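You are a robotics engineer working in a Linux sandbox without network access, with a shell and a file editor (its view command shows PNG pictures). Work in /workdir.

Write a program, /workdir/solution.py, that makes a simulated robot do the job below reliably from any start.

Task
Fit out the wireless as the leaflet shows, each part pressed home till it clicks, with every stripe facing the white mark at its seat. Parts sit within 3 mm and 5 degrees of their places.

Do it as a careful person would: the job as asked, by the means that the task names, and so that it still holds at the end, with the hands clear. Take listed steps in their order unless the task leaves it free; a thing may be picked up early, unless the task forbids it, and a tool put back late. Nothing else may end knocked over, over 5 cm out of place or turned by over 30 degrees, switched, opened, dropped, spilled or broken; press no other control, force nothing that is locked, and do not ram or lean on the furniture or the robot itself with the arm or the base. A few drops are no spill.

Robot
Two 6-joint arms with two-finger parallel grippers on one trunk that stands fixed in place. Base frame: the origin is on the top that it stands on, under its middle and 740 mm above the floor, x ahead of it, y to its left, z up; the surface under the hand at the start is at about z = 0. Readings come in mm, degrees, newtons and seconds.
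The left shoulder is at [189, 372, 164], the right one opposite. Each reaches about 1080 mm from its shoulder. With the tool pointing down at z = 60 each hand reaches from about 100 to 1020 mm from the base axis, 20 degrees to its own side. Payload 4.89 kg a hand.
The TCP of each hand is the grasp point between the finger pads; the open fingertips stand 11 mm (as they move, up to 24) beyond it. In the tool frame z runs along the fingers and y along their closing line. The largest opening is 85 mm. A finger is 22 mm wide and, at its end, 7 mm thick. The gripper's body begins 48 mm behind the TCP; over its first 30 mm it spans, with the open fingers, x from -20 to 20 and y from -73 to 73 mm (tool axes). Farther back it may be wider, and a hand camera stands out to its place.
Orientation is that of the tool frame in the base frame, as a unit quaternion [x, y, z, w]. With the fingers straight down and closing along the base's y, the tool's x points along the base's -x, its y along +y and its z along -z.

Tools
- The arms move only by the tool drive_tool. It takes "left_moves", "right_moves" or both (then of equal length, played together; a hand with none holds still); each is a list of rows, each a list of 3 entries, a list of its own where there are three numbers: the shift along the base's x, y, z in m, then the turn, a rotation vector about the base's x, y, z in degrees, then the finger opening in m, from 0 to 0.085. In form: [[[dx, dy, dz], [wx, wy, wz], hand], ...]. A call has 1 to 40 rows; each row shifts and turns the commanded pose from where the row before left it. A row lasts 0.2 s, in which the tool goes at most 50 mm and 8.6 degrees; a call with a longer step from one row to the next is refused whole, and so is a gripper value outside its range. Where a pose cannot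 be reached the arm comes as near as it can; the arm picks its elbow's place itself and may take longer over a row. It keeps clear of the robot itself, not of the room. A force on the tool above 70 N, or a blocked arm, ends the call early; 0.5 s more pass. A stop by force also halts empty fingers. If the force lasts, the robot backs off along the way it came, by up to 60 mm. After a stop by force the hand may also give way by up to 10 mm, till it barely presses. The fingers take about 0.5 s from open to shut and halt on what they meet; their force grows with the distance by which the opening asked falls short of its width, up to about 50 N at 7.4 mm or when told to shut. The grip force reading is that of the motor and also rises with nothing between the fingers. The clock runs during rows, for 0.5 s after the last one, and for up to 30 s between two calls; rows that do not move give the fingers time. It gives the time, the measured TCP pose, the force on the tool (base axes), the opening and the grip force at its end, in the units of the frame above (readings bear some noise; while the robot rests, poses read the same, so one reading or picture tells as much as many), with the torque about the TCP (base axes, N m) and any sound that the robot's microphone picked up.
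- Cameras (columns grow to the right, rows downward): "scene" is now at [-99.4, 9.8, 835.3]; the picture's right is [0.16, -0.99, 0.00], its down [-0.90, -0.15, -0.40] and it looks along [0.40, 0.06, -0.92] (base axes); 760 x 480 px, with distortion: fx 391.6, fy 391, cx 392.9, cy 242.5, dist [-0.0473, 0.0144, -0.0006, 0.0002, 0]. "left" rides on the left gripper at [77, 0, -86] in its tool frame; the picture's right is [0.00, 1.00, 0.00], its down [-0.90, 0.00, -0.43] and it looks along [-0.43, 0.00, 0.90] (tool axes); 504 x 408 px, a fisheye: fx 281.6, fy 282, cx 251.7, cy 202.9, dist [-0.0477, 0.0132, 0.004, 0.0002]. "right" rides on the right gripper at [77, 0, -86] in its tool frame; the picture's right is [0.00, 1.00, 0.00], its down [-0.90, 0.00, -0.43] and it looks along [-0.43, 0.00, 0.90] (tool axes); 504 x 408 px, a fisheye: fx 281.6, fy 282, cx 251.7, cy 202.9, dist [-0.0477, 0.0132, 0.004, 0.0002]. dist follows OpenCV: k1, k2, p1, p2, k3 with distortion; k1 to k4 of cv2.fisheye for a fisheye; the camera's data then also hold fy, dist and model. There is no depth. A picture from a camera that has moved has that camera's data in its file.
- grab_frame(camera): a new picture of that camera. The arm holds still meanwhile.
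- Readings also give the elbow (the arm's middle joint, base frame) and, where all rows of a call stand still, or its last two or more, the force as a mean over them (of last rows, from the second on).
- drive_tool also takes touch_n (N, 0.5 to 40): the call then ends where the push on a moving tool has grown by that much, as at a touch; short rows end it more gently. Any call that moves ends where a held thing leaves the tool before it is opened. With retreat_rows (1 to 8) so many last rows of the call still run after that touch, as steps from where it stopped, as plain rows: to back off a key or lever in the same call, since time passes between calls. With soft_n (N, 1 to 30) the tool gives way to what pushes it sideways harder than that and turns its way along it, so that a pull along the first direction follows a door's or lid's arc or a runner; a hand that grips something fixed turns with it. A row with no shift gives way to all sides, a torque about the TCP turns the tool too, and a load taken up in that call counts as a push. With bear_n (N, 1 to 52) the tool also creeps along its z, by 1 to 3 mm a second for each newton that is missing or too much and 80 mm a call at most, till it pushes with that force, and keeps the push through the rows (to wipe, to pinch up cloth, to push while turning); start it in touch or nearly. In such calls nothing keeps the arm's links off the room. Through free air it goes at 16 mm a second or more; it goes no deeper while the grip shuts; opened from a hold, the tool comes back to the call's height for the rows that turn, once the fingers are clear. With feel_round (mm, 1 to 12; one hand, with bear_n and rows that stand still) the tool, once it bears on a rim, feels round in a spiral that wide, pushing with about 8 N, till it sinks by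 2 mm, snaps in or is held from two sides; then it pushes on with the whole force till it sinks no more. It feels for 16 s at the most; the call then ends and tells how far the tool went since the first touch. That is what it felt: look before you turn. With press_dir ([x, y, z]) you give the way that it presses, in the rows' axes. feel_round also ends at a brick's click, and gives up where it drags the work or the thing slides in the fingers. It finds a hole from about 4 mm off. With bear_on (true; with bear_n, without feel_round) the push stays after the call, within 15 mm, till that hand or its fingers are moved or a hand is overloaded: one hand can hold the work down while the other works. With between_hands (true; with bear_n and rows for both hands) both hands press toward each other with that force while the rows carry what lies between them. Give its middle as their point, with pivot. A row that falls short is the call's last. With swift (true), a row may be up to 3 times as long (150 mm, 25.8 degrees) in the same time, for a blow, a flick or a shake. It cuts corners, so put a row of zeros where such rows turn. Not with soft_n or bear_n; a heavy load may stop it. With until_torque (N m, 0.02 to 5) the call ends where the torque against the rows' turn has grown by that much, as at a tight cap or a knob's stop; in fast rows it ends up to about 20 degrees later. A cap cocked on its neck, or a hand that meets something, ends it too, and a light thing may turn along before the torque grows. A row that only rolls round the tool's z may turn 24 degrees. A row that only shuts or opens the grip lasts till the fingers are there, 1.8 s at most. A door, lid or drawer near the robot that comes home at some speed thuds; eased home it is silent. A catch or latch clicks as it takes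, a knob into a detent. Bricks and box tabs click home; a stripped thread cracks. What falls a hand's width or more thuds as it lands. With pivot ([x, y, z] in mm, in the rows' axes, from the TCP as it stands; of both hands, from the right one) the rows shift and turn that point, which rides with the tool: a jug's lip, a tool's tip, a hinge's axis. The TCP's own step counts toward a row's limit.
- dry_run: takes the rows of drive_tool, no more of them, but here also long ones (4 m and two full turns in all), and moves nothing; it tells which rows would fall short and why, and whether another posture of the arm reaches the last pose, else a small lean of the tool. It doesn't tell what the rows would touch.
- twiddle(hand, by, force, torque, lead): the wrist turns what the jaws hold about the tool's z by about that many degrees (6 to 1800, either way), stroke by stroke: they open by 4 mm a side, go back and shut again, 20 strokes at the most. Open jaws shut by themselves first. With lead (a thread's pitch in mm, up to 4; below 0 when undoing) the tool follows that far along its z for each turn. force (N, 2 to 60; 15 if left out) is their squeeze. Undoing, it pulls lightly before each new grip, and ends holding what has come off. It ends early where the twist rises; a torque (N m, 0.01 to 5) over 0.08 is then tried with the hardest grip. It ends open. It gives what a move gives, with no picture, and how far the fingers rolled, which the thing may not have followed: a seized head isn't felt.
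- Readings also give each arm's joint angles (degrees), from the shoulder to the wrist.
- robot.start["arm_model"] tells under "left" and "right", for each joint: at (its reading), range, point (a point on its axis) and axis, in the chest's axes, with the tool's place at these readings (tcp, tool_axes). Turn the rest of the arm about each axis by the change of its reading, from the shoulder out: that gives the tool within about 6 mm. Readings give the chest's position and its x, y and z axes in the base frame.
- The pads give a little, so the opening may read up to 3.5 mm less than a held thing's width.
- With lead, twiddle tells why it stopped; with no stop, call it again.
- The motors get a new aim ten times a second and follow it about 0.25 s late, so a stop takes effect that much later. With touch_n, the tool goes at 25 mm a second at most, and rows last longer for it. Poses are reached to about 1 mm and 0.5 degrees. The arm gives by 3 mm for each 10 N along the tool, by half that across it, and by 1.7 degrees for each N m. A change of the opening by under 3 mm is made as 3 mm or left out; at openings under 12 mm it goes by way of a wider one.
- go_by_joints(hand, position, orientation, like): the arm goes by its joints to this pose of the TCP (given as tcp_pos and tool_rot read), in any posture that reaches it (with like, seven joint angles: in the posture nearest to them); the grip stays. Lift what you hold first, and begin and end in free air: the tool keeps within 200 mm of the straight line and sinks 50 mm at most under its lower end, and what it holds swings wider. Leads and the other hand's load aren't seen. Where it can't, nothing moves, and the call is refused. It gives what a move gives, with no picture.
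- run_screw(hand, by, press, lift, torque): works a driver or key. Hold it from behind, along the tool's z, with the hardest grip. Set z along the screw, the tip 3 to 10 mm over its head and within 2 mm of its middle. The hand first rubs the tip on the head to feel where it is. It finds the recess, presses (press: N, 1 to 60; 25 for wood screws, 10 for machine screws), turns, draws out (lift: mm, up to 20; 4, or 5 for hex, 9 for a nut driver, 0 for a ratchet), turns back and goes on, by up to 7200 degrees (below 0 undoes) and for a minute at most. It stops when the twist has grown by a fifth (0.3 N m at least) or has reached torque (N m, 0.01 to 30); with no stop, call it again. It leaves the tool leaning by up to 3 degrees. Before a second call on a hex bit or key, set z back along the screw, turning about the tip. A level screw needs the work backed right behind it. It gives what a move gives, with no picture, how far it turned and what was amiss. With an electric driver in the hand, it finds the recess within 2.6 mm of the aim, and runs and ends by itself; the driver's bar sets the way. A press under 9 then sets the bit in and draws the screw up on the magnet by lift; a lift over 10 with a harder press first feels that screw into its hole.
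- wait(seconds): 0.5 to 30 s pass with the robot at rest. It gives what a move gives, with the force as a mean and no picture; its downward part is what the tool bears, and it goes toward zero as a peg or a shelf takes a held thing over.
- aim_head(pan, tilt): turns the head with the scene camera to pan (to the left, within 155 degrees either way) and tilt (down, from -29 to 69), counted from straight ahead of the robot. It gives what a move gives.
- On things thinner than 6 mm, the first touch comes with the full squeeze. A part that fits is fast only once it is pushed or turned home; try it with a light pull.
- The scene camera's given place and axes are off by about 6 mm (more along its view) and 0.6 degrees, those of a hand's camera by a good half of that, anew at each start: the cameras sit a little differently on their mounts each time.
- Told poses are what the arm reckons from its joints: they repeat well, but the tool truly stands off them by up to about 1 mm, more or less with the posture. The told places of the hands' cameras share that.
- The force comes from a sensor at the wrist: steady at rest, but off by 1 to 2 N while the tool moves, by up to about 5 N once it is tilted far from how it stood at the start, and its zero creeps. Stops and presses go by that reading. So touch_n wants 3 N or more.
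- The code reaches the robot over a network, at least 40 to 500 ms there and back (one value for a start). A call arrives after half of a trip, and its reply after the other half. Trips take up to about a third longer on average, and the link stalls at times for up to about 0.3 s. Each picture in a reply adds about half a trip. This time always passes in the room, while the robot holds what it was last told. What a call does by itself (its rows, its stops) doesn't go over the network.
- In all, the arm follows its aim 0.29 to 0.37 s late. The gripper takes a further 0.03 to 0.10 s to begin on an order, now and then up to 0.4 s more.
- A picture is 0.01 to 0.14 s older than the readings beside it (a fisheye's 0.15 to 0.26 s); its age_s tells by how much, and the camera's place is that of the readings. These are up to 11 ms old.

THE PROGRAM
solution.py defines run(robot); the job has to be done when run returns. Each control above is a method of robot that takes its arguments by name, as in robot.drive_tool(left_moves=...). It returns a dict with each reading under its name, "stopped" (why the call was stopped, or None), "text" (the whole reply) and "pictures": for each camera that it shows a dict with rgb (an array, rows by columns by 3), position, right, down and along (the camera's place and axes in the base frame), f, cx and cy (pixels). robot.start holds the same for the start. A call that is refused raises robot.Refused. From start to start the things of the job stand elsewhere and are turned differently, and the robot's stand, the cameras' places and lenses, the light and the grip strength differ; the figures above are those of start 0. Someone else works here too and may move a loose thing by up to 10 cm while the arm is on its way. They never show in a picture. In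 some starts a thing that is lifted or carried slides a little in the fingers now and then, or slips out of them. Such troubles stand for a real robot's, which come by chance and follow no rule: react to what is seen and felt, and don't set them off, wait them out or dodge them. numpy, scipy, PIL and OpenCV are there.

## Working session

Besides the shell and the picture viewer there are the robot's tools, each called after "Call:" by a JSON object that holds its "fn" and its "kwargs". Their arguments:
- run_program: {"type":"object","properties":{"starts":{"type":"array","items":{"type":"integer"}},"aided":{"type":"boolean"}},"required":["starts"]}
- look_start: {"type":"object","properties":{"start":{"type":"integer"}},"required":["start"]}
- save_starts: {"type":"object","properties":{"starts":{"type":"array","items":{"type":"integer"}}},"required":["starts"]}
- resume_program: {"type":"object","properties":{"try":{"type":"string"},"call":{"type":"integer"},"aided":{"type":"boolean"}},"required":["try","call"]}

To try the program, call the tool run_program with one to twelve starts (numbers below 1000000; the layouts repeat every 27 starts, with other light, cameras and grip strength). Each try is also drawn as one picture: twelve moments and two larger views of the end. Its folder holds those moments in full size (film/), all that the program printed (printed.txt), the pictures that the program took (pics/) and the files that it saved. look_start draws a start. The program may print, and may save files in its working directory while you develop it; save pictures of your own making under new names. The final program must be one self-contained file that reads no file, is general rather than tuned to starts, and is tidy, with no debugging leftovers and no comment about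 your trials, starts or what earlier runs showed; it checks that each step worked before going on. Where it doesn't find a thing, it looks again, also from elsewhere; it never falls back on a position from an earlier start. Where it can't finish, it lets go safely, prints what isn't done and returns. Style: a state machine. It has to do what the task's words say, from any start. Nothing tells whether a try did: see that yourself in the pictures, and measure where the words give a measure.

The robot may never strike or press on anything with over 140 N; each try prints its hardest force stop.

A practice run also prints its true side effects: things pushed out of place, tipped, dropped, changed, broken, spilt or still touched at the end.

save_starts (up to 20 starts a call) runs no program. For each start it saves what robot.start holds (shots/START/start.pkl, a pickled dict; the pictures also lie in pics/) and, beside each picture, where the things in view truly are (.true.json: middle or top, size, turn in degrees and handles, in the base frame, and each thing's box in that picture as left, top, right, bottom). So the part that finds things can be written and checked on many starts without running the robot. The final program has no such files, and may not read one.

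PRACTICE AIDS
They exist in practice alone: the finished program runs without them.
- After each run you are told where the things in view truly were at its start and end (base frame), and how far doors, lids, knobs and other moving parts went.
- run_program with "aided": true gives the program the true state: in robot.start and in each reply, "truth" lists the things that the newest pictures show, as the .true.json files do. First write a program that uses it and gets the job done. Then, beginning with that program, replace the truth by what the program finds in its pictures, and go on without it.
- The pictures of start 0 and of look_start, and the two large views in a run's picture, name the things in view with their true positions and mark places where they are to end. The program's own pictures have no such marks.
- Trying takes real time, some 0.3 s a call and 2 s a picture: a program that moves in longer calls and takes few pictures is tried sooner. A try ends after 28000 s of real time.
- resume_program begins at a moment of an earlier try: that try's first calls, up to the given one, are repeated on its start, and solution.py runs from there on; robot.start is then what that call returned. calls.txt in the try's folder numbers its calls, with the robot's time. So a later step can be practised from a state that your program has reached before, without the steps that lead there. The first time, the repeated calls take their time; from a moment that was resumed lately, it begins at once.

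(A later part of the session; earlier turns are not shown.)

```bash
cd /workdir; ls runs/004_start9 runs/004_start9/pics; cut -c1-600 runs/004_start9/printed.txt | head -90; head -20 runs/004_start9/calls.txt
cat > mont.py <<'E'
import sys,glob
from PIL import Image, ImageDraw
def mont(files,out,cols=3,scale=1.0,rot=True,crop=None):
    ims=[]
    for f in files:
        im=Image.open(f).convert('RGB')
        if rot and 'scene' not in f: im=im.rotate(180)
        if crop: im=im.crop(crop)
        if scale!=1: im=im.resize((int(im.width*scale),int(im.height*scale)),Image.LANCZOS)
        ImageDraw.Draw(im).text((3,3),f.split('/')[-1][:-4],fill=(0,255,0))
        ims.append(im)
    w=max(i.width for i in ims);h=max(i.height for i in ims)
    W=Image.new('RGB',(w*min(cols,len(ims)),h*((len(ims)+cols-1)//cols)))
    for i,im in enumerate(ims): W.paste(im,((i%cols)*w,(i//cols)*h))
    W.save(out)
if __name__=='__main__':
    mont(sys.argv[4:],sys.argv[1],int(sys.argv[2]),float(sys.argv[3]))
E
F=($(ls runs/004_start9/pics/*.png | tail -n +5)); python3 mont.py v/a.png 2 1.8 ${F[@]:1:2} ${F[@]:4:2}; python3 mont.py v/b.png 3 1.2 ${F[@]:7:9}
```

```text
runs/004_start9:
calls.txt
film
film.png
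pics
printed.txt
solution.py

runs/004_start9/pics:
000_left.json
000_left.png
000_right.json
000_right.png
000_scene.json
000_scene.png
002_left.json
002_left.png
004_left.json
004_left.png
006_left.json
006_left.png
009_left.json
009_left.png
011_left.json
011_left.png
014_left.json
014_left.png
016_left.json
016_left.png
018_left.json
018_left.png
021_left.json
021_left.png
023_left.json
023_left.png
025_left.json
025_left.png
027_left.json
027_left.png
030_left.json
030_left.png
037_right.json
037_right.png
039_right.json
039_right.png
042_right.json
042_right.png
044_right.json
044_right.png
047_right.json
047_right.png
/workdir/runs/004_start9 3.13.15 (main, Aug  5 2026, 12:25:43) [GCC 15.3.0] ['Refused', 'start']
go right [400, -500, 300] [399.5, -499.5, 299.5] None 1.9 [] 1.52
time: 1.9
left_tcp_pos: [541.6, 145.5, 261.3]
left_tool_rot: [0.001, 1.0, 0.002, 0.001]
left_wrist_force: [-0.2, 0.0, -0.4]
left_torque: [-0.01, -0.02, 0.0]
left_width: 85.3
left_grasp_force: 0.0
left_joint angles: [15.8, 7.4, 0.0, 94.7, 102.1, 90.2, 15.7]
left_elbow: [111.0, 398.0, 585.0]
right_tcp_pos: [399.5, -499.5, 299.5]
right_tool_rot: [0.0, 1.0, 0.003, 0.002]
right_wrist_force: [-0.5, 0.0, -0.2]
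right_torque: [0.0, -0.07, -0.01]
right_width: 85.3
right_grasp_force: 0.0
right_joint angles: [-36.0, -23.6, 0.0, 115.3, 91.7, 89.7, -36.1]
right_elbow: [-74.0, -314.1, 553.0]
right joints allow a turn about the tool's z of: [210.0, -140.0]
chest position: [-0.0, -0.0, 164.1]
chest axes: [[1.0, -0.0001, 0.0], [0.0001, 1.0, 0.0], [0.0, 0.0, 1.0]]
['stopped', 'text', 'time', 'left_tcp_pos', 'left_tool_rot', 'left_wrist_force', 'left_torque', 'left_width', 'left_grasp_force', 'left_joint angles', 'left_elbow', 'right_tcp_pos', 'right_tool_rot', 'right_wrist_force', 'right_torque', 'right_width', 'right_grasp_force', 'right_joint angles', 'right_elbow', "right joints allow a turn about the tool's z of", 'chest position', 'chest axes', 'truth', 'pictures']
pic None 0.82
taken
go left [480, -20, 300] [480.2, -20.6, 300.0] None 3.6 [] 1.25
pic None 0.9
go left [520, 80, 260] [520.4, 80.5, 260.0] None 4.9 [] 1.05
pic None 0.81
go left [520, -120, 260] [519.1, -119.9, 259.7] None 6.8 [] 1.71
pic None 0.74
go left [400, -46, 200] [400.0, -46.5, 201.3] None 8.7 [] 1.37
pic None 0.9
go left [440, -46, 110] [440.2, -45.4, 109.4] None 10.0 [] 1.28
pic None 1.4
go left [370, -46, 100] [371.0, -45.9, 100.0] None 11.6 [] 1.25
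pic None 0.82
go left [370, 70, 100] [369.3, 69.2, 99.2] None 12.9 [] 1.12
pic None 0.8
go left [427, 390, 100] [426.8, 390.4, 100.3] None 15.3 [] 1.85
pic None 1.11
go left [424, 280, 70] [423.5, 279.5, 69.9] None 16.6 [] 1.08
pic None 1.04
go left [421, 186, 100] [422.1, 186.4, 100.5] None 18.1 [] 1.31
pic None 0.91
go left [353, 284, 50] [352.6, 283.7, 49.1] None 19.5 [] 1.14
pic None 0.87
go left [300, 350, 100] [300.7, 350.1, 100.6] None 20.9 [] 1.17
pic None 1.04
left hand would fall short: row 2, 3 (row 2: the arm would meet the robot's body; short by 41.0 mm and 0.0 degrees; no clear posture reaches the last pose from here; it does with the tool turned by [-21.0, 21.0, 0.0] degrees about the base axes)
{'stopped': None, 'text': "left hand would fall short: row 2, 3 (row 2: the arm would meet the robot's body; short by 41.0 mm and 0.0 degrees; no clear posture reaches the last pose from here; it does with the tool turned by [-21.0, 21.0, 0.0] degrees about the base axes)", 'left hand would fall short': "row 2, 3 (row 2: the arm would meet the robot's body; short by 41.0 mm and 0.0 degrees; no clear posture reaches the last pose from here; it does with the tool turned by [-21.0, 21.0, 0.0] degrees about the base axes)", 'truth': [{'name': 'wireless case', 'centre': [391.0, -46.0, 33.0], 'size'
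left hand would fall short: row 2, 3, 4, 5 (row 2: the arm would meet the robot's body; short by 6.0 mm and 0.0 degrees; no clear posture reaches the last pose from here; it does with the tool turned by [0.0, 15.0, 0.0] degrees about the base axes)
left hand would fall short: row 1, 2, 3, 4 (row 1: the arm would meet the robot's body; short by 7.0 mm and 0.0 degrees; no clear posture reaches the last pose from here)
left hand would fall short: row 11 (row 11: the arm would meet the robot's body; short by 43.0 mm and 0.0 degrees; no clear posture reaches the last pose from here; it does with the tool turned by [-15.0, 0.0, 0.0] degrees about the base axes)
left hand would fall short: row 17, 18, 19, 20 (row 17: joint 3 at its end (1 is at the shoulder); short by 7.0 mm and 0.0 degrees; no clear posture reaches the last pose from here)
go right [438, -515, 80] [438.1, -515.2, 80.8] None 22.9 [] 1.39
pic None 0.85
go right [320, -466, 60] [319.9, -466.0, 59.1] None 24.4 [] 1.14
pic None 0.75
go right [402, -295, 90] [402.1, -294.9, 90.8] None 26.3 [] 1.45
pic None 1.12
go right [280, -315, 90] [280.0, -315.2, 89.2] None 27.7 [] 1.03
pic None 0.72
go right [200, -150, 150] [199.6, -150.1, 151.5] None 29.4 [] 1.3
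go right [150, -102, 90] [149.8, -102.7, 89.3] None 30.6 [] 0.91
pic None 0.93
go right [250, -200, 250] [249.7, -199.8, 249.2] None 32.5 [] 1.36
time: 33.5
left_tcp_pos: [300.7, 350.0, 100.5]
left_tool_rot: [-0.003, 1.0, 0.003, 0.001]
left_wrist_force: [-0.2, -0.1, 0.1]
left_mean force: [-0.33, 0.13, -0.03]
left_torque: [0.0, -0.04, -0.02]
left_width: 85.3
left_grasp_force: 0.0
left_joint angles: [-15.7, -34.4, 0.0, 150.5, 116.3, 90.3, -15.5]
left_elbow: [-169.0, 348.0, 514.9]
right_tcp_pos: [249.9, -199.6, 250.2]
right_tool_rot: [0.0, 1.0, -0.001, -0.002]
right_wrist_force: [0.2, -0.1, -0.2]
right_mean force: [0.3, -0.09, -0.26]
right_torque: [0.02, 0.03, -0.02]
right_width: 85.3
right_grasp_force: 0.0
right_joint angles: [21.7, -33.0, 0.0, 127.1, 93.7, 89.9, 21.7]
right_elbow: [-157.9, -499.1, 520.2]
chest position: [-0.0, -0.0, 164.1]
chest axes: [[1.0, 0.0, 0.0], [0.0, 1.0, 0.0], [0.0, 0.0, 1.0]]
1 1.9 s drive_tool
2 1.9 s grab_frame
3 3.6 s drive_tool
4 3.7 s grab_frame
5 4.9 s drive_tool
6 5.0 s grab_frame
7 6.8 s drive_tool
8 6.9 s grab_frame
9 8.7 s drive_tool
10 8.8 s grab_frame
11 10.0 s drive_tool
12 10.1 s grab_frame
13 11.6 s drive_tool
14 11.6 s grab_frame
15 12.9 s drive_tool
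16 13.0 s grab_frame
17 15.3 s drive_tool
18 15.3 s grab_frame
19 16.6 s drive_tool
20 16.6 s grab_frame
```

View /workdir/v/a.png

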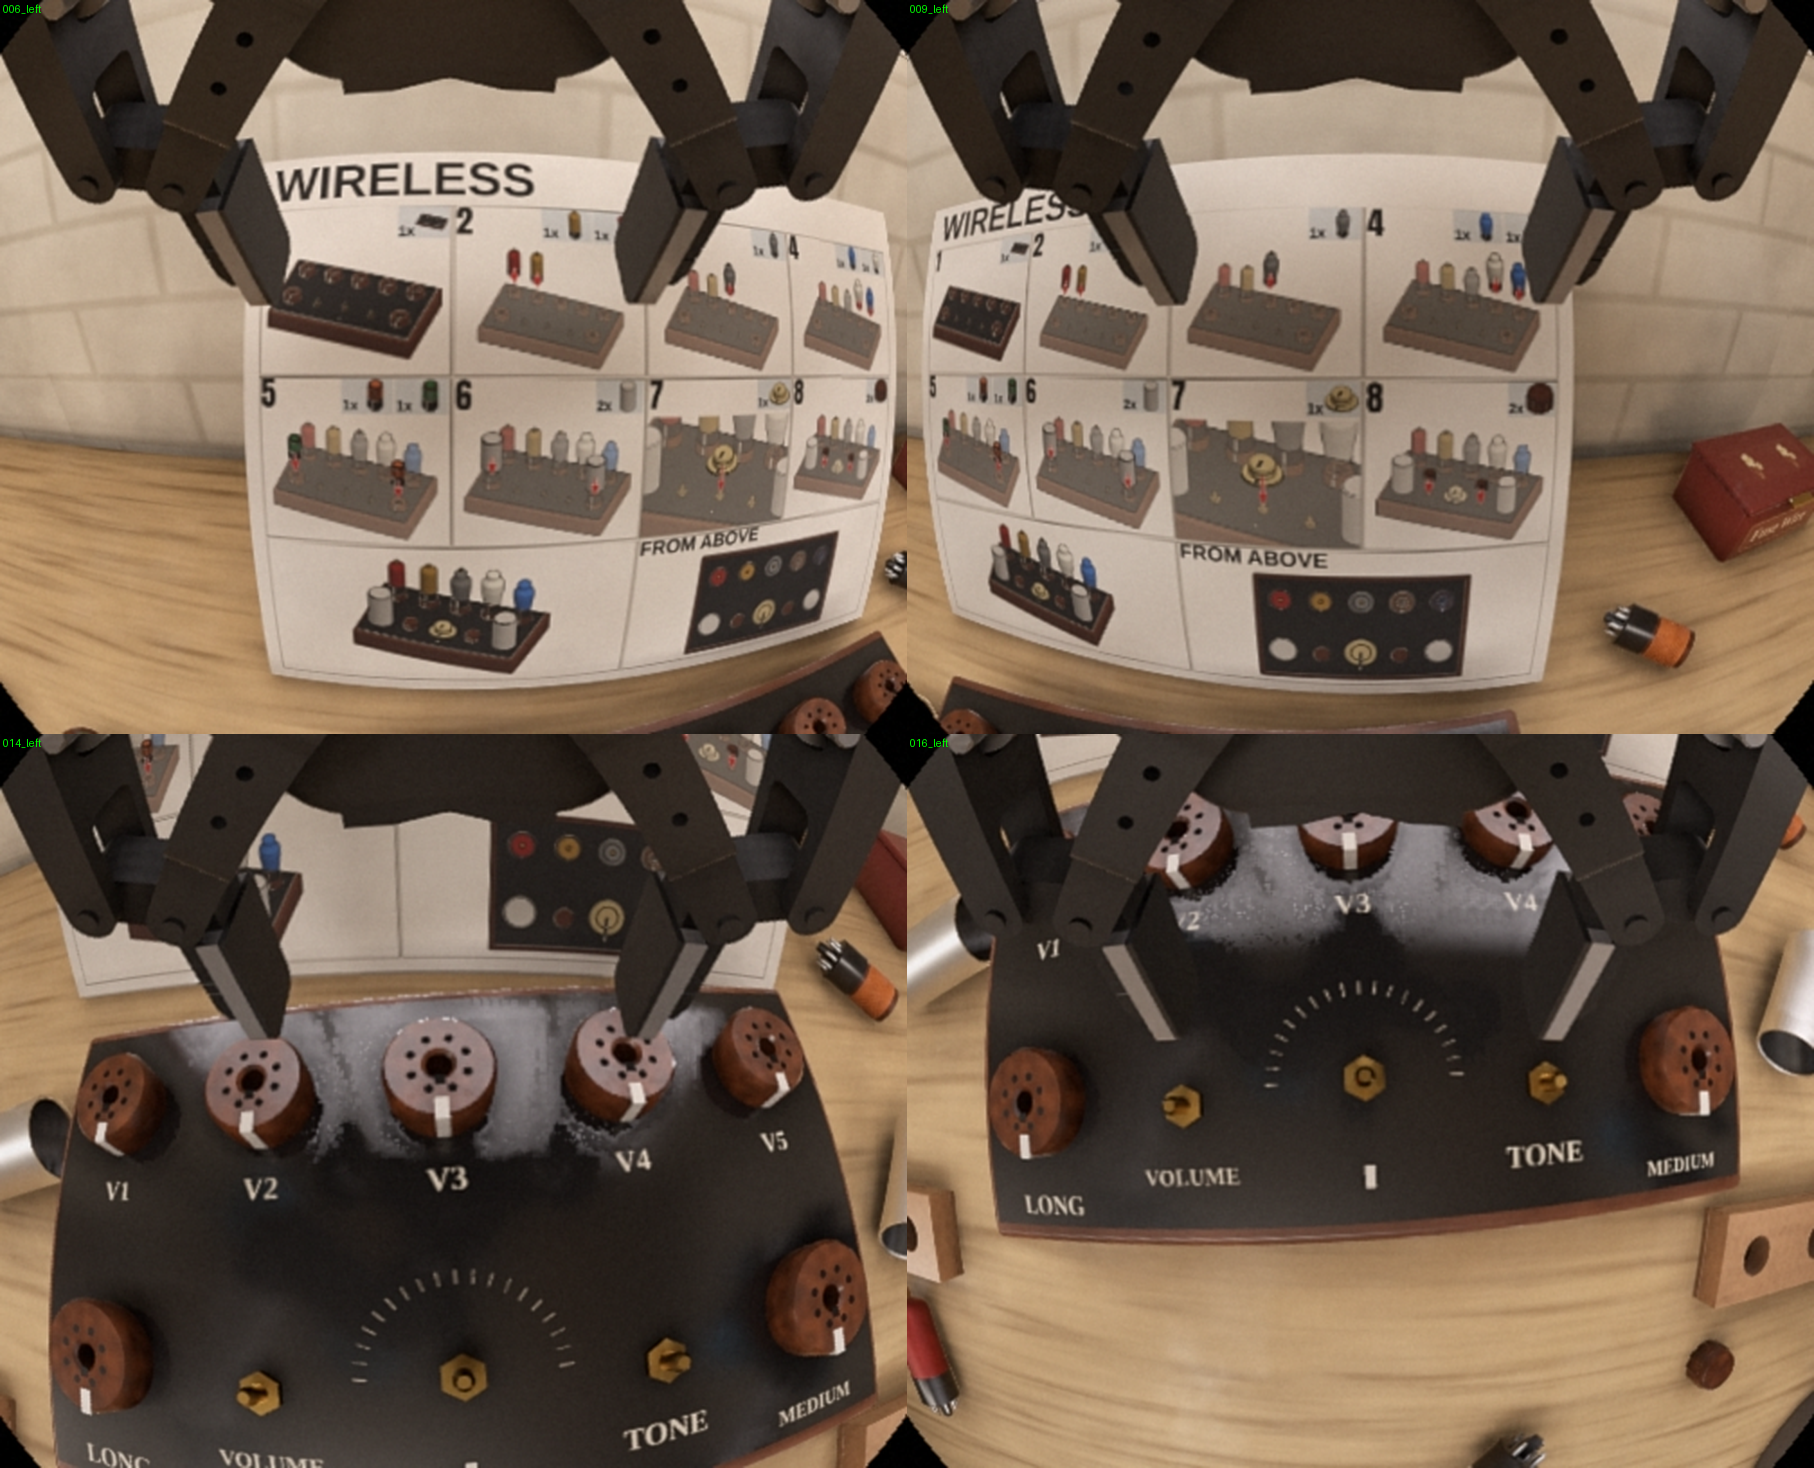

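View /workdir/v/b.png

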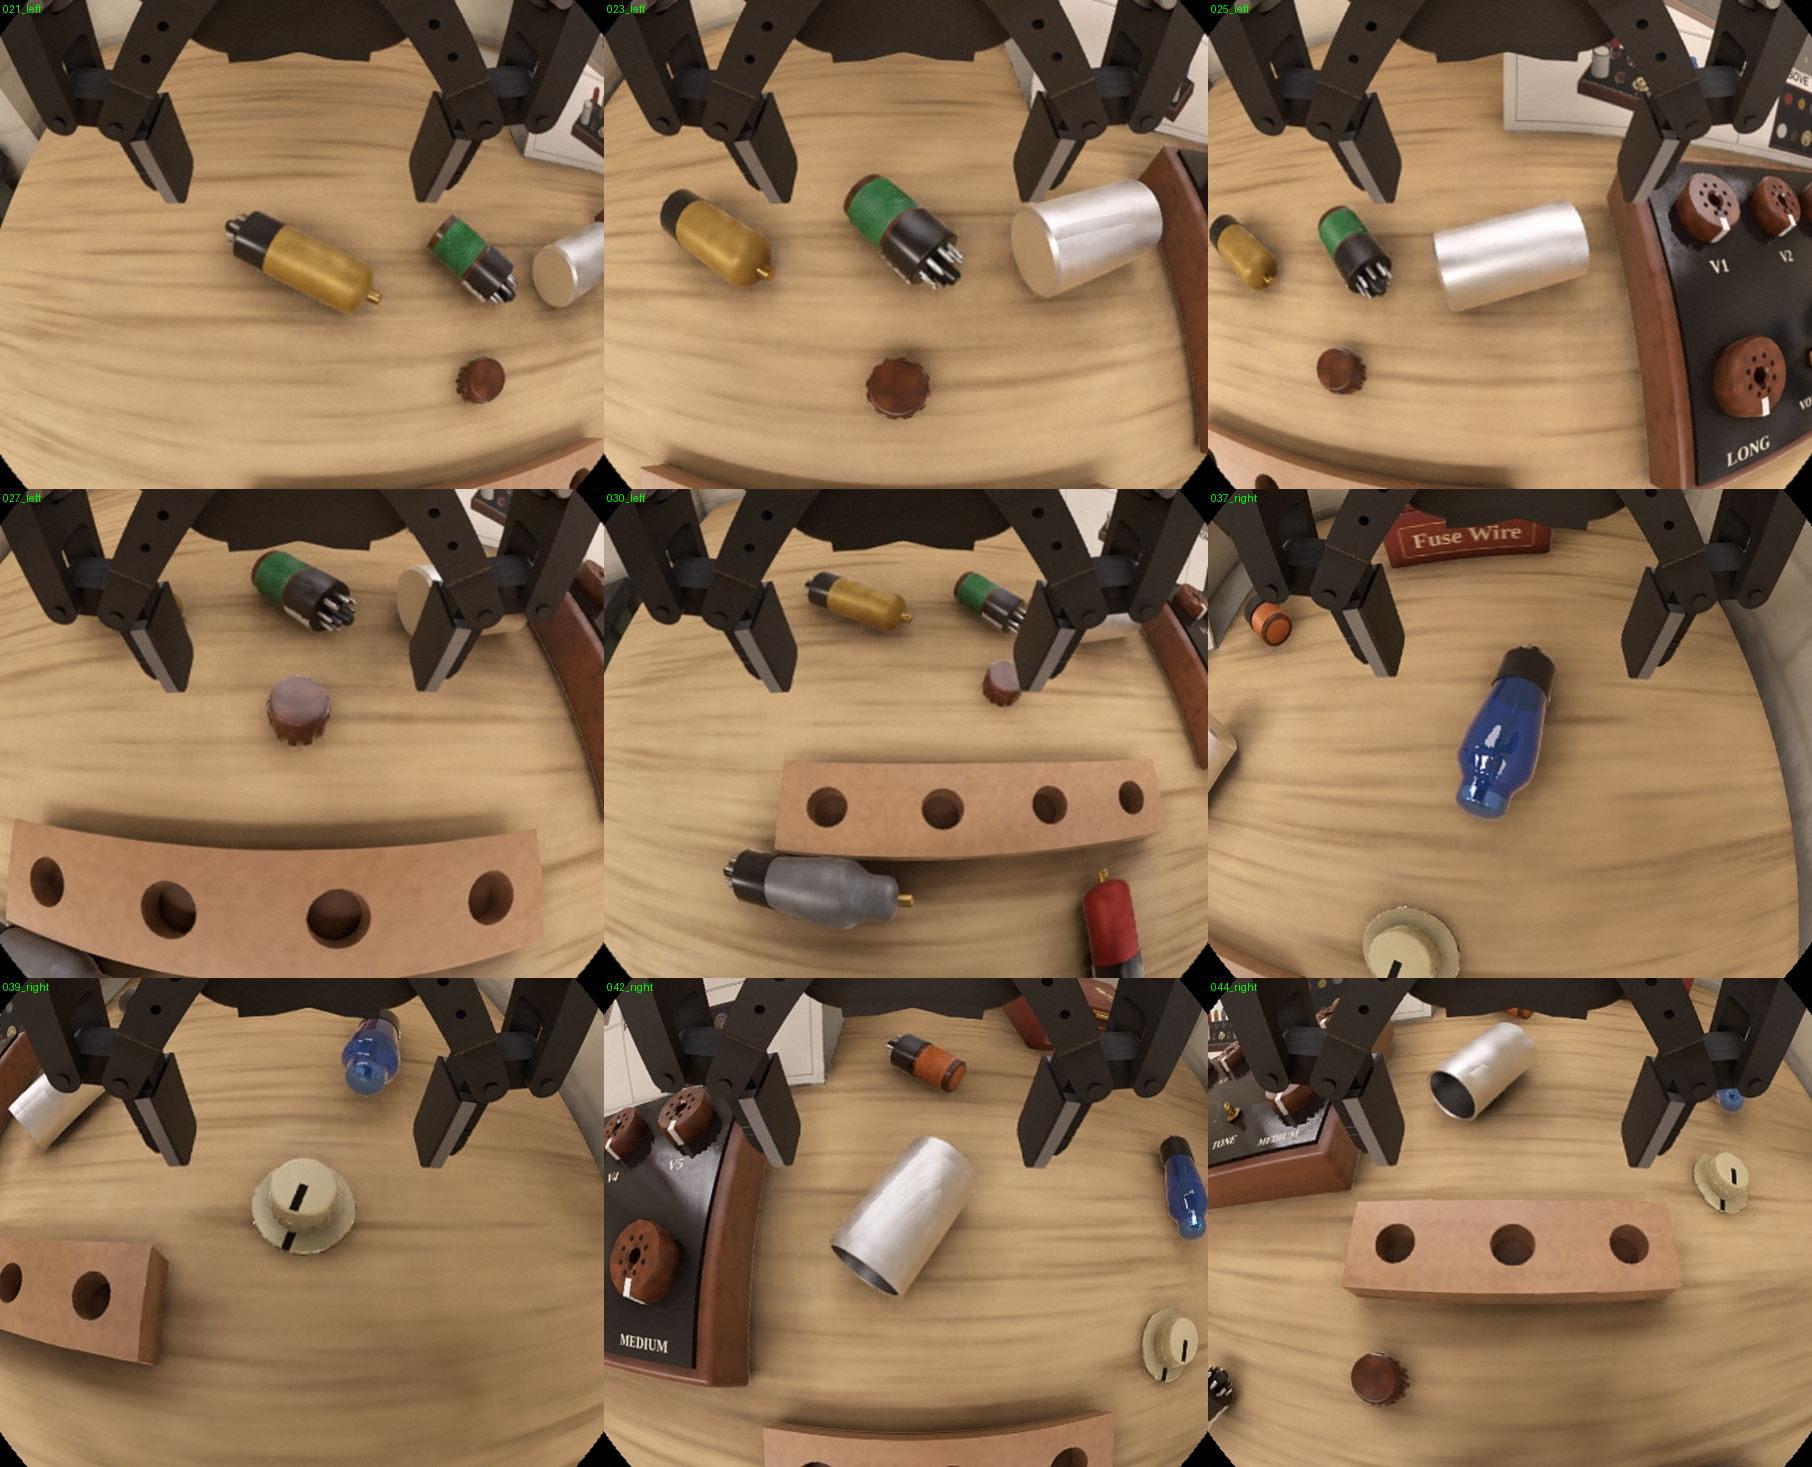

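```bash
cd /workdir; mkdir -p src dev
cat > dev/camx.py <<'E'
import numpy as np, json, cv2
class Cam:
    def __init__(s,f):
        d=json.load(open(f[:-4]+'.json')); s.d=d
        s.p=np.array(d['position']); s.R=np.array([d['right'],d['down'],d['along']]); s.k=d['dist']
        s.f=np.array([d['f'],d['fy']]); s.c=np.array([d['cx'],d['cy']]); s.rgb=cv2.imread(f)[:,:,::-1]
    def proj(s,P):
        q=(np.asarray(P,float)-s.p)@s.R.T; r=np.hypot(q[...,0],q[...,1])+1e-9; t=np.arctan2(r,q[...,2]); t2=t*t; k=s.k
        td=t*(1+t2*(k[0]+t2*(k[1]+t2*(k[2]+t2*k[3]))))
        return q[...,:2]*(td/r)[...,None]*s.f+s.c
    def ray(s,uv):
        m=(np.asarray(uv,float)-s.c)/s.f; td=np.linalg.norm(m,axis=-1)+1e-12; t=td.copy(); k=s.k
        for _ in range(8):
            t2=t*t; t=td/(1+t2*(k[0]+t2*(k[1]+t2*(k[2]+t2*k[3]))))
        v=np.concatenate([m*(np.sin(t)/td)[...,None],np.cos(t)[...,None]],-1)
        return v@s.R
    def ortho(s,o,ex,ey,w,h,res):
        a,b=np.meshgrid((np.arange(w)-w/2)*res,(np.arange(h)-h/2)*res)
        uv=s.proj(np.asarray(o)+a[...,None]*ex+b[...,None]*ey).astype(np.float32)
        return cv2.remap(np.ascontiguousarray(s.rgb),uv[...,0],uv[...,1],cv2.INTER_CUBIC)
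E
cat > dev/t1.py <<'E'
import sys; sys.path.insert(0,'dev')
from camx import *
from PIL import Image
D='runs/004_start9/pics/'
a=np.radians(-86); ex=np.array([np.cos(a),np.sin(a),0]); ey=np.array([np.sin(a),-np.cos(a),0])
cs=[Cam(D+n+'_left.png') for n in ['011','014','016','018','004']]
for z in range(36,70,2):
    I=[cv2.cvtColor(c.ortho([391,-46,z],ex,ey,660,400,.5),cv2.COLOR_RGB2GRAY).astype(np.float32) for c in cs]
    I=[i-cv2.GaussianBlur(i,(0,0),6) for i in I]
    def ncc(i,j,sl): 
        p,q=I[i][sl].ravel(),I[j][sl].ravel(); return round(float(np.corrcoef(p,q)[0,1]),2)
    print(z,'plate',ncc(0,2,np.s_[220:380,180:480]),ncc(0,1,np.s_[130:260,180:480]),ncc(0,3,np.s_[220:380,150:400]),'sock',ncc(0,1,np.s_[40:110,290:370]),ncc(0,2,np.s_[240:310,540:610]))
W=np.vstack([cs[0].ortho([391,-46,z],ex,ey,1360,800,.25) for z in (44,60)])
Image.fromarray(W).save('v/a.png')
E
python3 dev/t1.py
```

```text
36 plate 0.08 0.34 0.0 sock 0.6 -0.05
38 plate 0.11 0.43 0.01 sock 0.61 -0.09
40 plate 0.16 0.52 0.0 sock 0.63 -0.11
42 plate 0.21 0.61 -0.03 sock 0.64 -0.11
44 plate 0.28 0.67 -0.07 sock 0.67 -0.11
46 plate 0.35 0.7 0.06 sock 0.69 -0.12
48 plate 0.43 0.7 0.41 sock 0.72 -0.11
50 plate 0.49 0.67 0.34 sock 0.75 -0.1
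52 plate 0.54 0.61 0.14 sock 0.78 -0.06
54 plate 0.56 0.55 0.13 sock 0.8 -0.02
56 plate 0.55 0.5 0.15 sock 0.81 0.05
58 plate 0.51 0.48 0.12 sock 0.79 0.14
60 plate 0.46 0.47 0.07 sock 0.74 0.29
62 plate 0.41 0.46 0.04 sock 0.71 0.44
64 plate 0.37 0.45 0.0 sock 0.67 0.28
66 plate 0.34 0.44 0.0 sock 0.65 0.19
68 plate 0.32 0.43 0.02 sock 0.62 0.11
```

View /workdir/v/a.png

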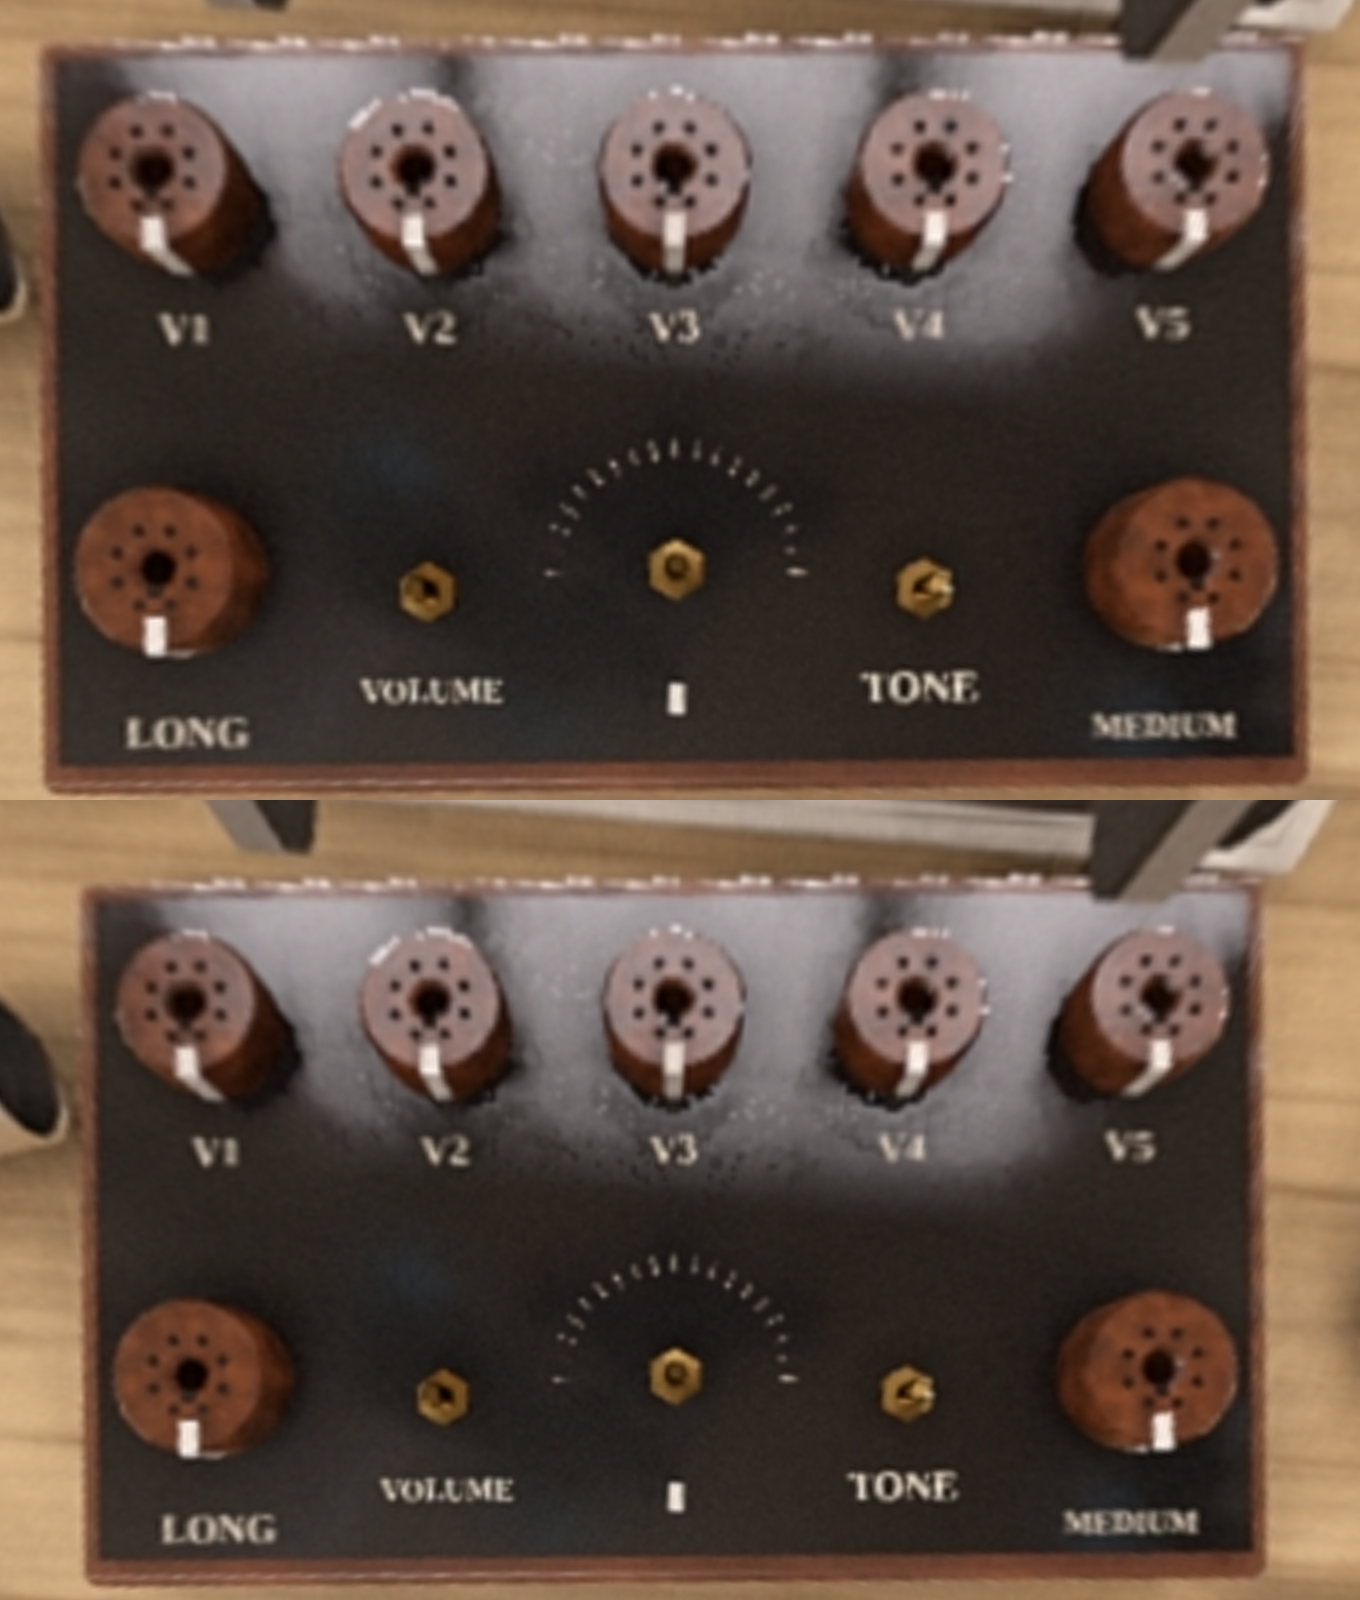

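```bash
cd /workdir; cat > dev/t2.py <<'E'
import sys; sys.path.insert(0,'dev')
from camx import *
from PIL import Image, ImageDraw
D='runs/004_start9/pics/'
L=[('021_left',(427,390,15),-123),('023_left',(424,280,15),26),('025_left',(421,186,22),-73+180),('030_left',(222,398,18),-93),('037_right',(438,-515,17),168),('047_right',(136,-102,19),150),('030_left',(181,228,15),4),('039_right',(320,-466,11),0)]
W=Image.new('RGB',(1560,1440))
for i,(n,o,h) in enumerate(L):
    c=Cam(D+n+'.png'); a=np.radians(h); ex=np.array([np.cos(a),np.sin(a),0]); ey=np.array([np.sin(a),-np.cos(a),0])
    im=Image.fromarray(c.ortho(o,ex,ey,780,360,1/6)); d=ImageDraw.Draw(im)
    for t in range(-60,61,10): d.line([(390+6*t,0),(390+6*t,12)],fill=(0,255,0)); d.text((392+6*t,12),str(t),fill=(0,90,0)); d.point([(390+6*t+k,180+6*s+j) for s in range(-20,21,10) for k in(0,1) for j in (0,1)],fill=(0,255,255))
    W.paste(im,((i%2)*780,(i//2)*360))
W.save('v/a.png')
E
python3 dev/t2.py
```

```text
(no output)
```

View /workdir/v/a.png

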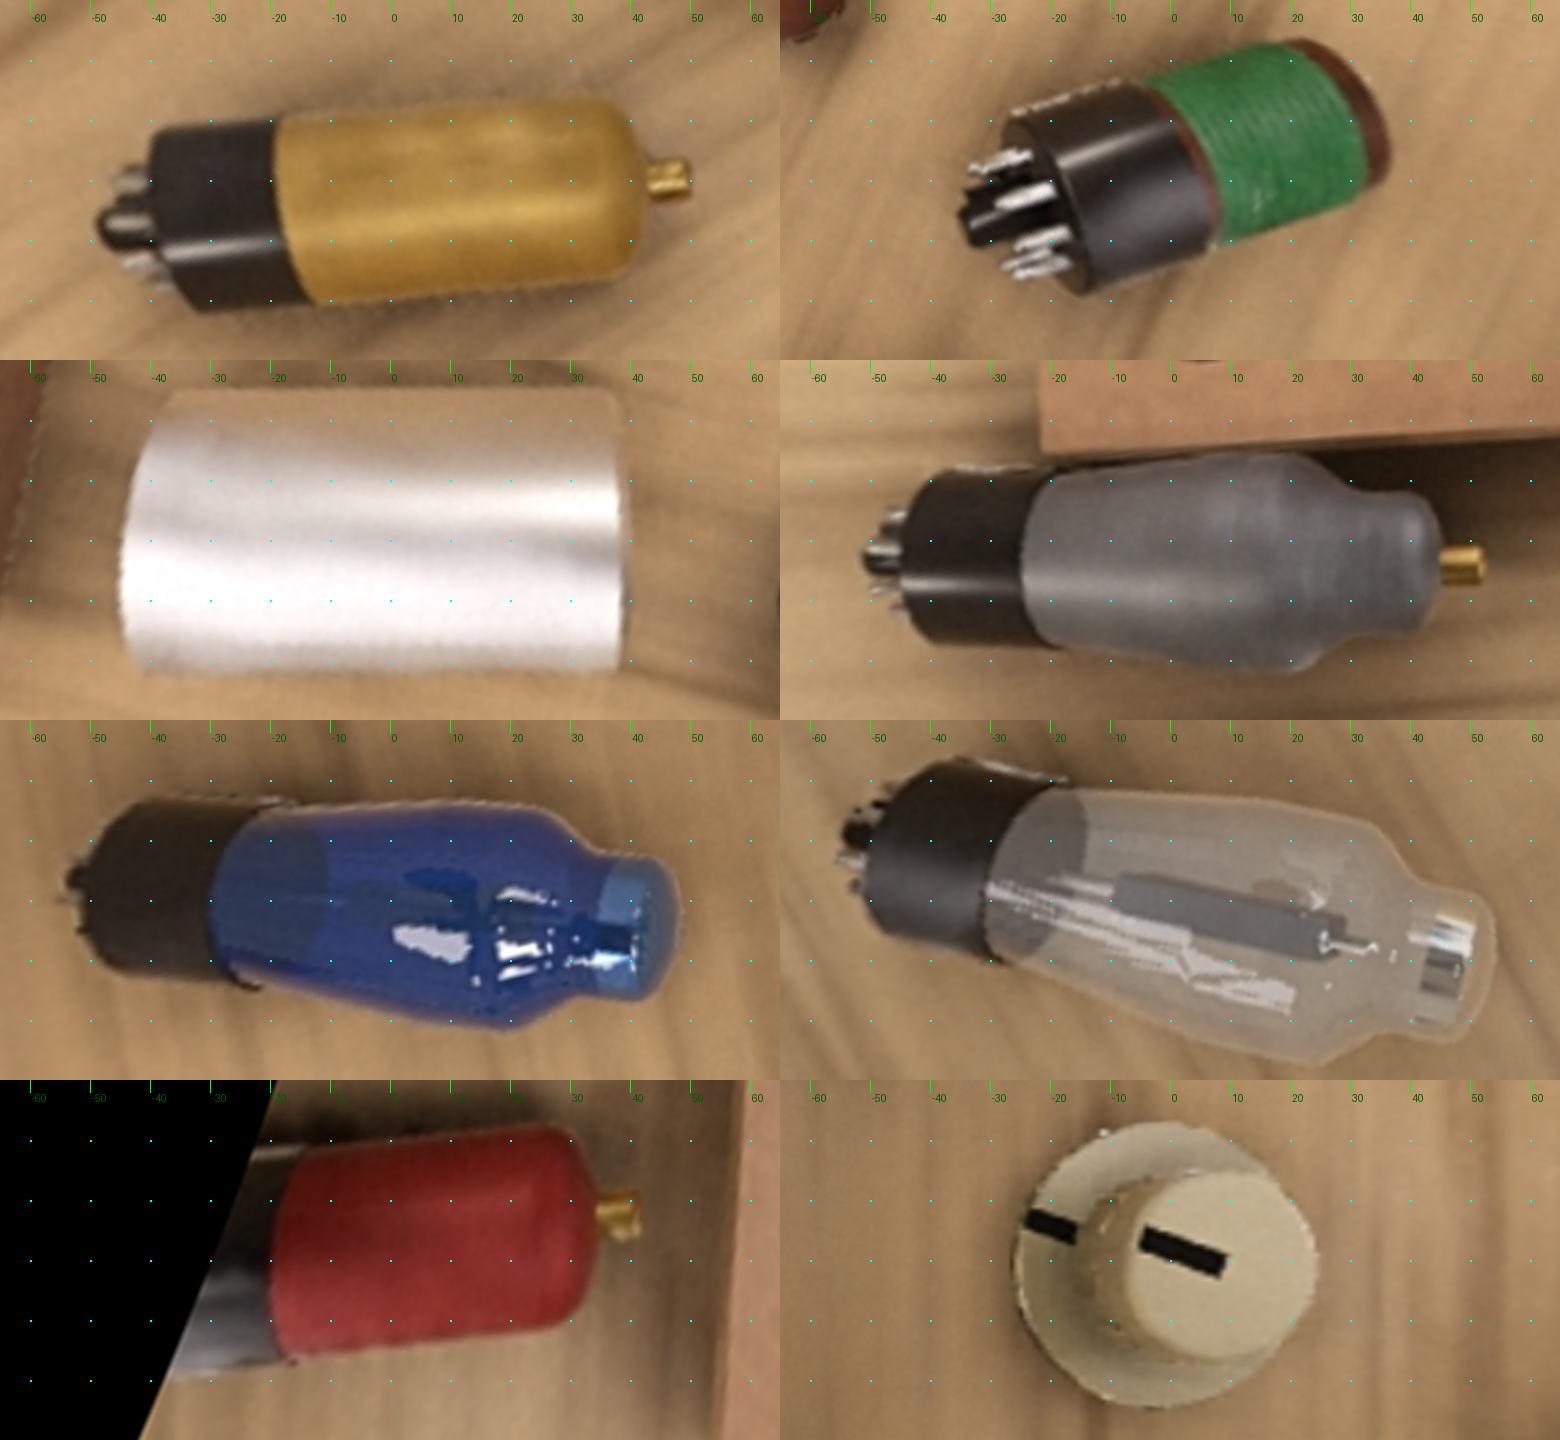

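```bash
cd /workdir; cat > dev/exp_base.py <<'E'
import numpy as np, time, pickle
from scipy.spatial.transform import Rotation as Rot
def frame(z,x):
    z=np.array(z,float); z/=np.linalg.norm(z); x=np.array(x,float); x-=z*(x@z); x/=np.linalg.norm(x)
    return np.stack([x,np.cross(z,x),z],1)
def hd(a): return np.array([np.cos(np.radians(a)),np.sin(np.radians(a)),0])
def rz(a): return Rot.from_euler('z',a,degrees=True).as_matrix()
DOWN=frame([0,0,-1],[-1,0,0])
class X:
    def __init__(s,robot):
        s.robot=robot; s.r=robot.start; s.w={h:min(85,s.r[h+'_width']) for h in('left','right')}; s.log=[]
    def pose(s,h): return np.array(s.r[h+'_tcp_pos'],float),Rot.from_quat(s.r[h+'_tool_rot']).as_matrix()
    def rows(s,h,p,R,n=None,step=45):
        p0,R0=s.pose(h); d=np.array(p)-p0; rv=Rot.from_matrix(R@R0.T).as_rotvec(degrees=True)
        m=int(max(1,np.ceil(np.linalg.norm(d)/step),np.ceil(np.linalg.norm(rv)/8)))
        n=n or m
        return [[list(d/n/1000),list(rv/n),s.w[h]/1000]]*n
    def still(s,h,n): return [[[0,0,0],[0,0,0],s.w[h]/1000]]*n
    def show(s,h,tag=''):
        r=s.r; extra={k:v for k,v in r.items() if k not in('text','truth','pictures','time','stopped') and not k.startswith(('left_','right_','chest')) and 'joints allow' not in k}
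        print(f"{tag} t={r['time']} {h} p={r[h+'_tcp_pos']} F={r[h+'_wrist_force']} T={r[h+'_torque']} w={r[h+'_width']} g={r[h+'_grasp_force']} stop={r['stopped']} {extra}")
    def drive(s,h,rows,tag='',**k):
        s.r=s.robot.drive_tool(**{h+'_moves':rows},**k); s.show(h,tag)
    def go(s,h,p,R,w=None,rest=2,step=45,tag='go',**k):
        if w is not None: s.w[h]=w
        s.drive(h,s.rows(h,p,R,step=step)+s.still(h,rest),tag,**k)
    def rel(s,h,d,**k):
        p,R=s.pose(h); s.go(h,p+np.array(d),R,**k)
    def grip(s,h,w):
        s.w[h]=w; s.drive(h,s.still(h,3),'grip')
    def pic(s,h,name=None):
        r=s.robot.grab_frame(camera=h); s.log.append((h,{k:v for k,v in s.r.items() if k not in('pictures','text')},r['pictures'][h],r.get('truth')))
        pickle.dump(s.log,open('log.pkl','wb'))
        if name:
            for t in r.get('truth') or []:
                if name in t['name']: print('   truth',t['name'],t['centre'],t['yaw'],t['tilt'])
E
cat dev/exp_base.py > solution.py; cat >> solution.py <<'E'
def run(robot):
    x=X(robot); a=hd(-120); c=np.array([427,390,15.5]); g=c-24.5*a
    R=frame([0,0,-1],-a)
    x.go('right',[350,-350,320],DOWN)
    x.go('left',[g[0],g[1],260],R,w=50)
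    x.go('left',[g[0],g[1],80],R); x.pic('left','gold')
    x.go('left',[g[0],g[1],27],R); x.pic('left','gold')
    x.grip('left',0); x.pic('left','gold')
    x.go('left',[g[0],g[1],250],R); x.pic('left','gold')
    H=np.array([330,0,280.]); a=np.array([0,-.7071,.7071]); RA=frame([0,-.7071,-.7071],-a)
    x.go('left',H-RA[:,2]*11.5,RA); x.pic('left','gold')
    RB=frame(-a,[-1,0,0])
    x.go('right',H+a*130,RB,w=50); x.pic('right','gold'); x.pic('left','gold')
    for d in (60,45,38,34,30):
        print(d,robot.dry_run(right_moves=x.rows('right',H+a*d,RB))['text'])
    x.go('right',H+a*54,RB); x.pic('right','gold'); x.pic('left','gold'); x.pic('scene')
    x.grip('right',0); x.show('left'); x.pic('right','gold')
    x.grip('left',60); x.show('right'); x.pic('right','gold'); x.pic('left','gold')
    x.go('left',H-RA[:,2]*70+a*20,frame([0,-.7071,-.7071],-a),w=85)
    for k in (0,60,120,60,0,-60,-120,-170):
        x.go('right',H+a*54,RB@rz(k),rest=3)
        x.pic('right','gold'); x.pic('left','gold')
    x.go('right',H+a*54,RB,rest=3)
E
```

```text
(no output)
```

Call:
{"fn": "run_program", "kwargs": {"starts": [9], "aided": true}}

```text
start 9: the program ran to its end; ended at 55 s after 55 calls; force stops 0; side effects: valve gold is still touched; picture: runs/005_start9/film.png
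truly, at the start (base frame, mm): wireless case middle [391.0, -46.0, 33.0], turned -86.0 degrees; red valve middle [181.0, 228.0, 15.0], turned 94.0 degrees; gold valve middle [427.0, 390.0, 15.0], turned -33.0 degrees; grey valve middle [222.0, 398.0, 18.0], turned 156.0 degrees; clear valve middle [136.0, -102.0, 19.0], turned -105.0 degrees; blue valve middle [438.0, -515.0, 17.0], turned -87.0 degrees; green coil middle [424.0, 280.0, 15.0], turned 116.0 degrees; screening can middle [421.0, 186.0, 22.0], turned -73.0 degrees; orange coil middle [542.0, -306.0, 15.0], turned -55.0 degrees; screening can middle [402.0, -295.0, 22.0], turned 146.0 degrees; fluted knob middle [353.0, 284.0, 9.0], turned -64.0 degrees; fluted knob middle [196.0, -249.0, 9.0], turned 155.0 degrees; tuning dial middle [320.0, -466.0, 11.0], turned -110.0 degrees; wireless leaflet middle [626.0, -21.0, 133.0], turned -91.0 degrees; coffer lid middle [645.0, -475.0, 59.0], turned to -0.0 degrees (shut 0.0, open 100.0); short valve rack middle [266.0, -315.0, 11.0], turned -90.0 degrees
truly, at the end (base frame, mm): wireless case middle [391.0, -46.0, 33.0], turned -86.0 degrees; red valve middle [181.0, 228.0, 15.0], turned 94.0 degrees; gold valve middle [329.0, -17.0, 296.0], turned 77.0 degrees; grey valve middle [222.0, 398.0, 18.0], turned 156.0 degrees; clear valve middle [136.0, -102.0, 19.0], turned -105.0 degrees; blue valve middle [438.0, -515.0, 17.0], turned -87.0 degrees; green coil middle [424.0, 280.0, 15.0], turned 116.0 degrees; screening can middle [421.0, 186.0, 22.0], turned -73.0 degrees; orange coil middle [542.0, -306.0, 15.0], turned -55.0 degrees; screening can middle [402.0, -295.0, 22.0], turned 146.0 degrees; fluted knob middle [353.0, 284.0, 9.0], turned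 -64.0 degrees; fluted knob middle [196.0, -249.0, 9.0], turned 155.0 degrees; tuning dial middle [320.0, -466.0, 11.0], turned -110.0 degrees; wireless leaflet middle [626.0, -21.0, 133.0], turned -91.0 degrees; short valve rack middle [266.0, -315.0, 11.0], turned -90.0 degrees; long valve rack middle [266.0, 300.0, 11.0], turned -90.0 degrees
truly, parts that move: coffer lid turns from 0 (shut) to 100 (open) degrees: -0 at the start, -0 to -0 on the way, -0 at the end

grip t=23.0 right p=[330.2, -38.1, 318.2] F=[-2.0, -0.8, 2.6] T=[-0.2, -0.11, -0.39] w=29.6 g=53.5 stop=None {}
 t=23.0 left p=[329.8, 8.7, 288.5] F=[0.1, 1.7, -0.2] T=[-0.08, -0.06, 0.15] w=30.4 g=53.5 stop=None {}
   truth gold valve [330.0, -18.0, 298.0] 76.0 45
grip t=24.5 left p=[329.7, 8.7, 288.5] F=[-0.1, 1.8, -0.3] T=[-0.21, -0.04, -0.05] w=60.0 g=0.1 stop=None {}
 t=24.5 right p=[330.2, -38.0, 318.0] F=[-2.1, -1.3, 2.2] T=[-0.17, -0.17, -0.17] w=29.6 g=53.9 stop=None {}
   truth gold valve [330.0, -18.0, 298.0] 76.0 45
   truth gold valve [330.0, -18.0, 298.0] 76.0 45
go t=26.1 left p=[330.3, 35.0, 343.8] F=[-0.8, 1.5, 0.3] T=[-0.12, -0.12, 0.02] w=84.7 g=0.1 stop=None {}
go t=27.6 right p=[330.3, -38.0, 317.9] F=[-2.2, -1.4, 2.1] T=[-0.14, -0.17, -0.19] w=29.6 g=54.1 stop=None {}
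   truth gold valve [330.0, -18.0, 298.0] 76.0 45
   truth gold valve [330.0, -18.0, 298.0] 76.0 45
go t=30.6 right p=[330.3, -38.0, 318.5] F=[-1.6, -0.4, 0.9] T=[-0.11, -0.12, -0.14] w=29.6 g=53.5 stop=None {}
   truth gold valve [331.0, -18.0, 299.0] 15.0 44
   truth gold valve [331.0, -18.0, 299.0] 15.0 44
go t=33.8 right p=[330.2, -37.8, 317.8] F=[-1.9, -0.6, 1.1] T=[-0.11, -0.14, -0.15] w=29.6 g=53.5 stop=None {}
   truth gold valve [331.0, -17.0, 298.0] -31.0 45
   truth gold valve [331.0, -17.0, 298.0] -31.0 45
go t=36.9 right p=[330.3, -38.3, 317.8] F=[-1.8, -0.7, 1.2] T=[-0.1, -0.13, -0.15] w=29.6 g=53.3 stop=None {}
   truth gold valve [330.0, -18.0, 298.0] 14.0 45
   truth gold valve [330.0, -18.0, 298.0] 14.0 45
go t=40.1 right p=[330.3, -38.2, 317.6] F=[-2.1, -0.2, 1.5] T=[-0.2, -0.16, -0.18] w=29.6 g=53.9 stop=None {}
   truth gold valve [330.0, -18.0, 298.0] 76.0 45
   truth gold valve [330.0, -18.0, 298.0] 76.0 45
go t=43.2 right p=[330.1, -38.0, 319.0] F=[-1.7, -0.3, 1.3] T=[-0.17, -0.11, -0.15] w=29.6 g=53.5 stop=None {}
   truth gold valve [330.0, -18.0, 298.0] 149.0 45
   truth gold valve [330.0, -18.0, 298.0] 149.0 45
go t=46.2 right p=[330.2, -37.6, 318.2] F=[-2.0, -0.5, 1.2] T=[-0.14, -0.16, -0.18] w=29.6 g=53.8 stop=None {}
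   truth gold valve [331.0, -18.0, 298.0] -165.0 45
   truth gold valve [331.0, -18.0, 298.0] -165.0 45
go t=49.1 right p=[330.1, -38.3, 317.8] F=[-1.4, -0.1, 1.5] T=[-0.21, -0.09, -0.11] w=29.6 g=53.7 stop=None {}
   truth gold valve [331.0, -18.0, 298.0] -117.0 45
   truth gold valve [331.0, -18.0, 298.0] -117.0 45
go t=55.0 right p=[330.3, -38.5, 318.0] F=[-1.5, -0.7, 1.6] T=[-0.17, -0.08, -0.13] w=29.3 g=53.9 stop=None {}
```

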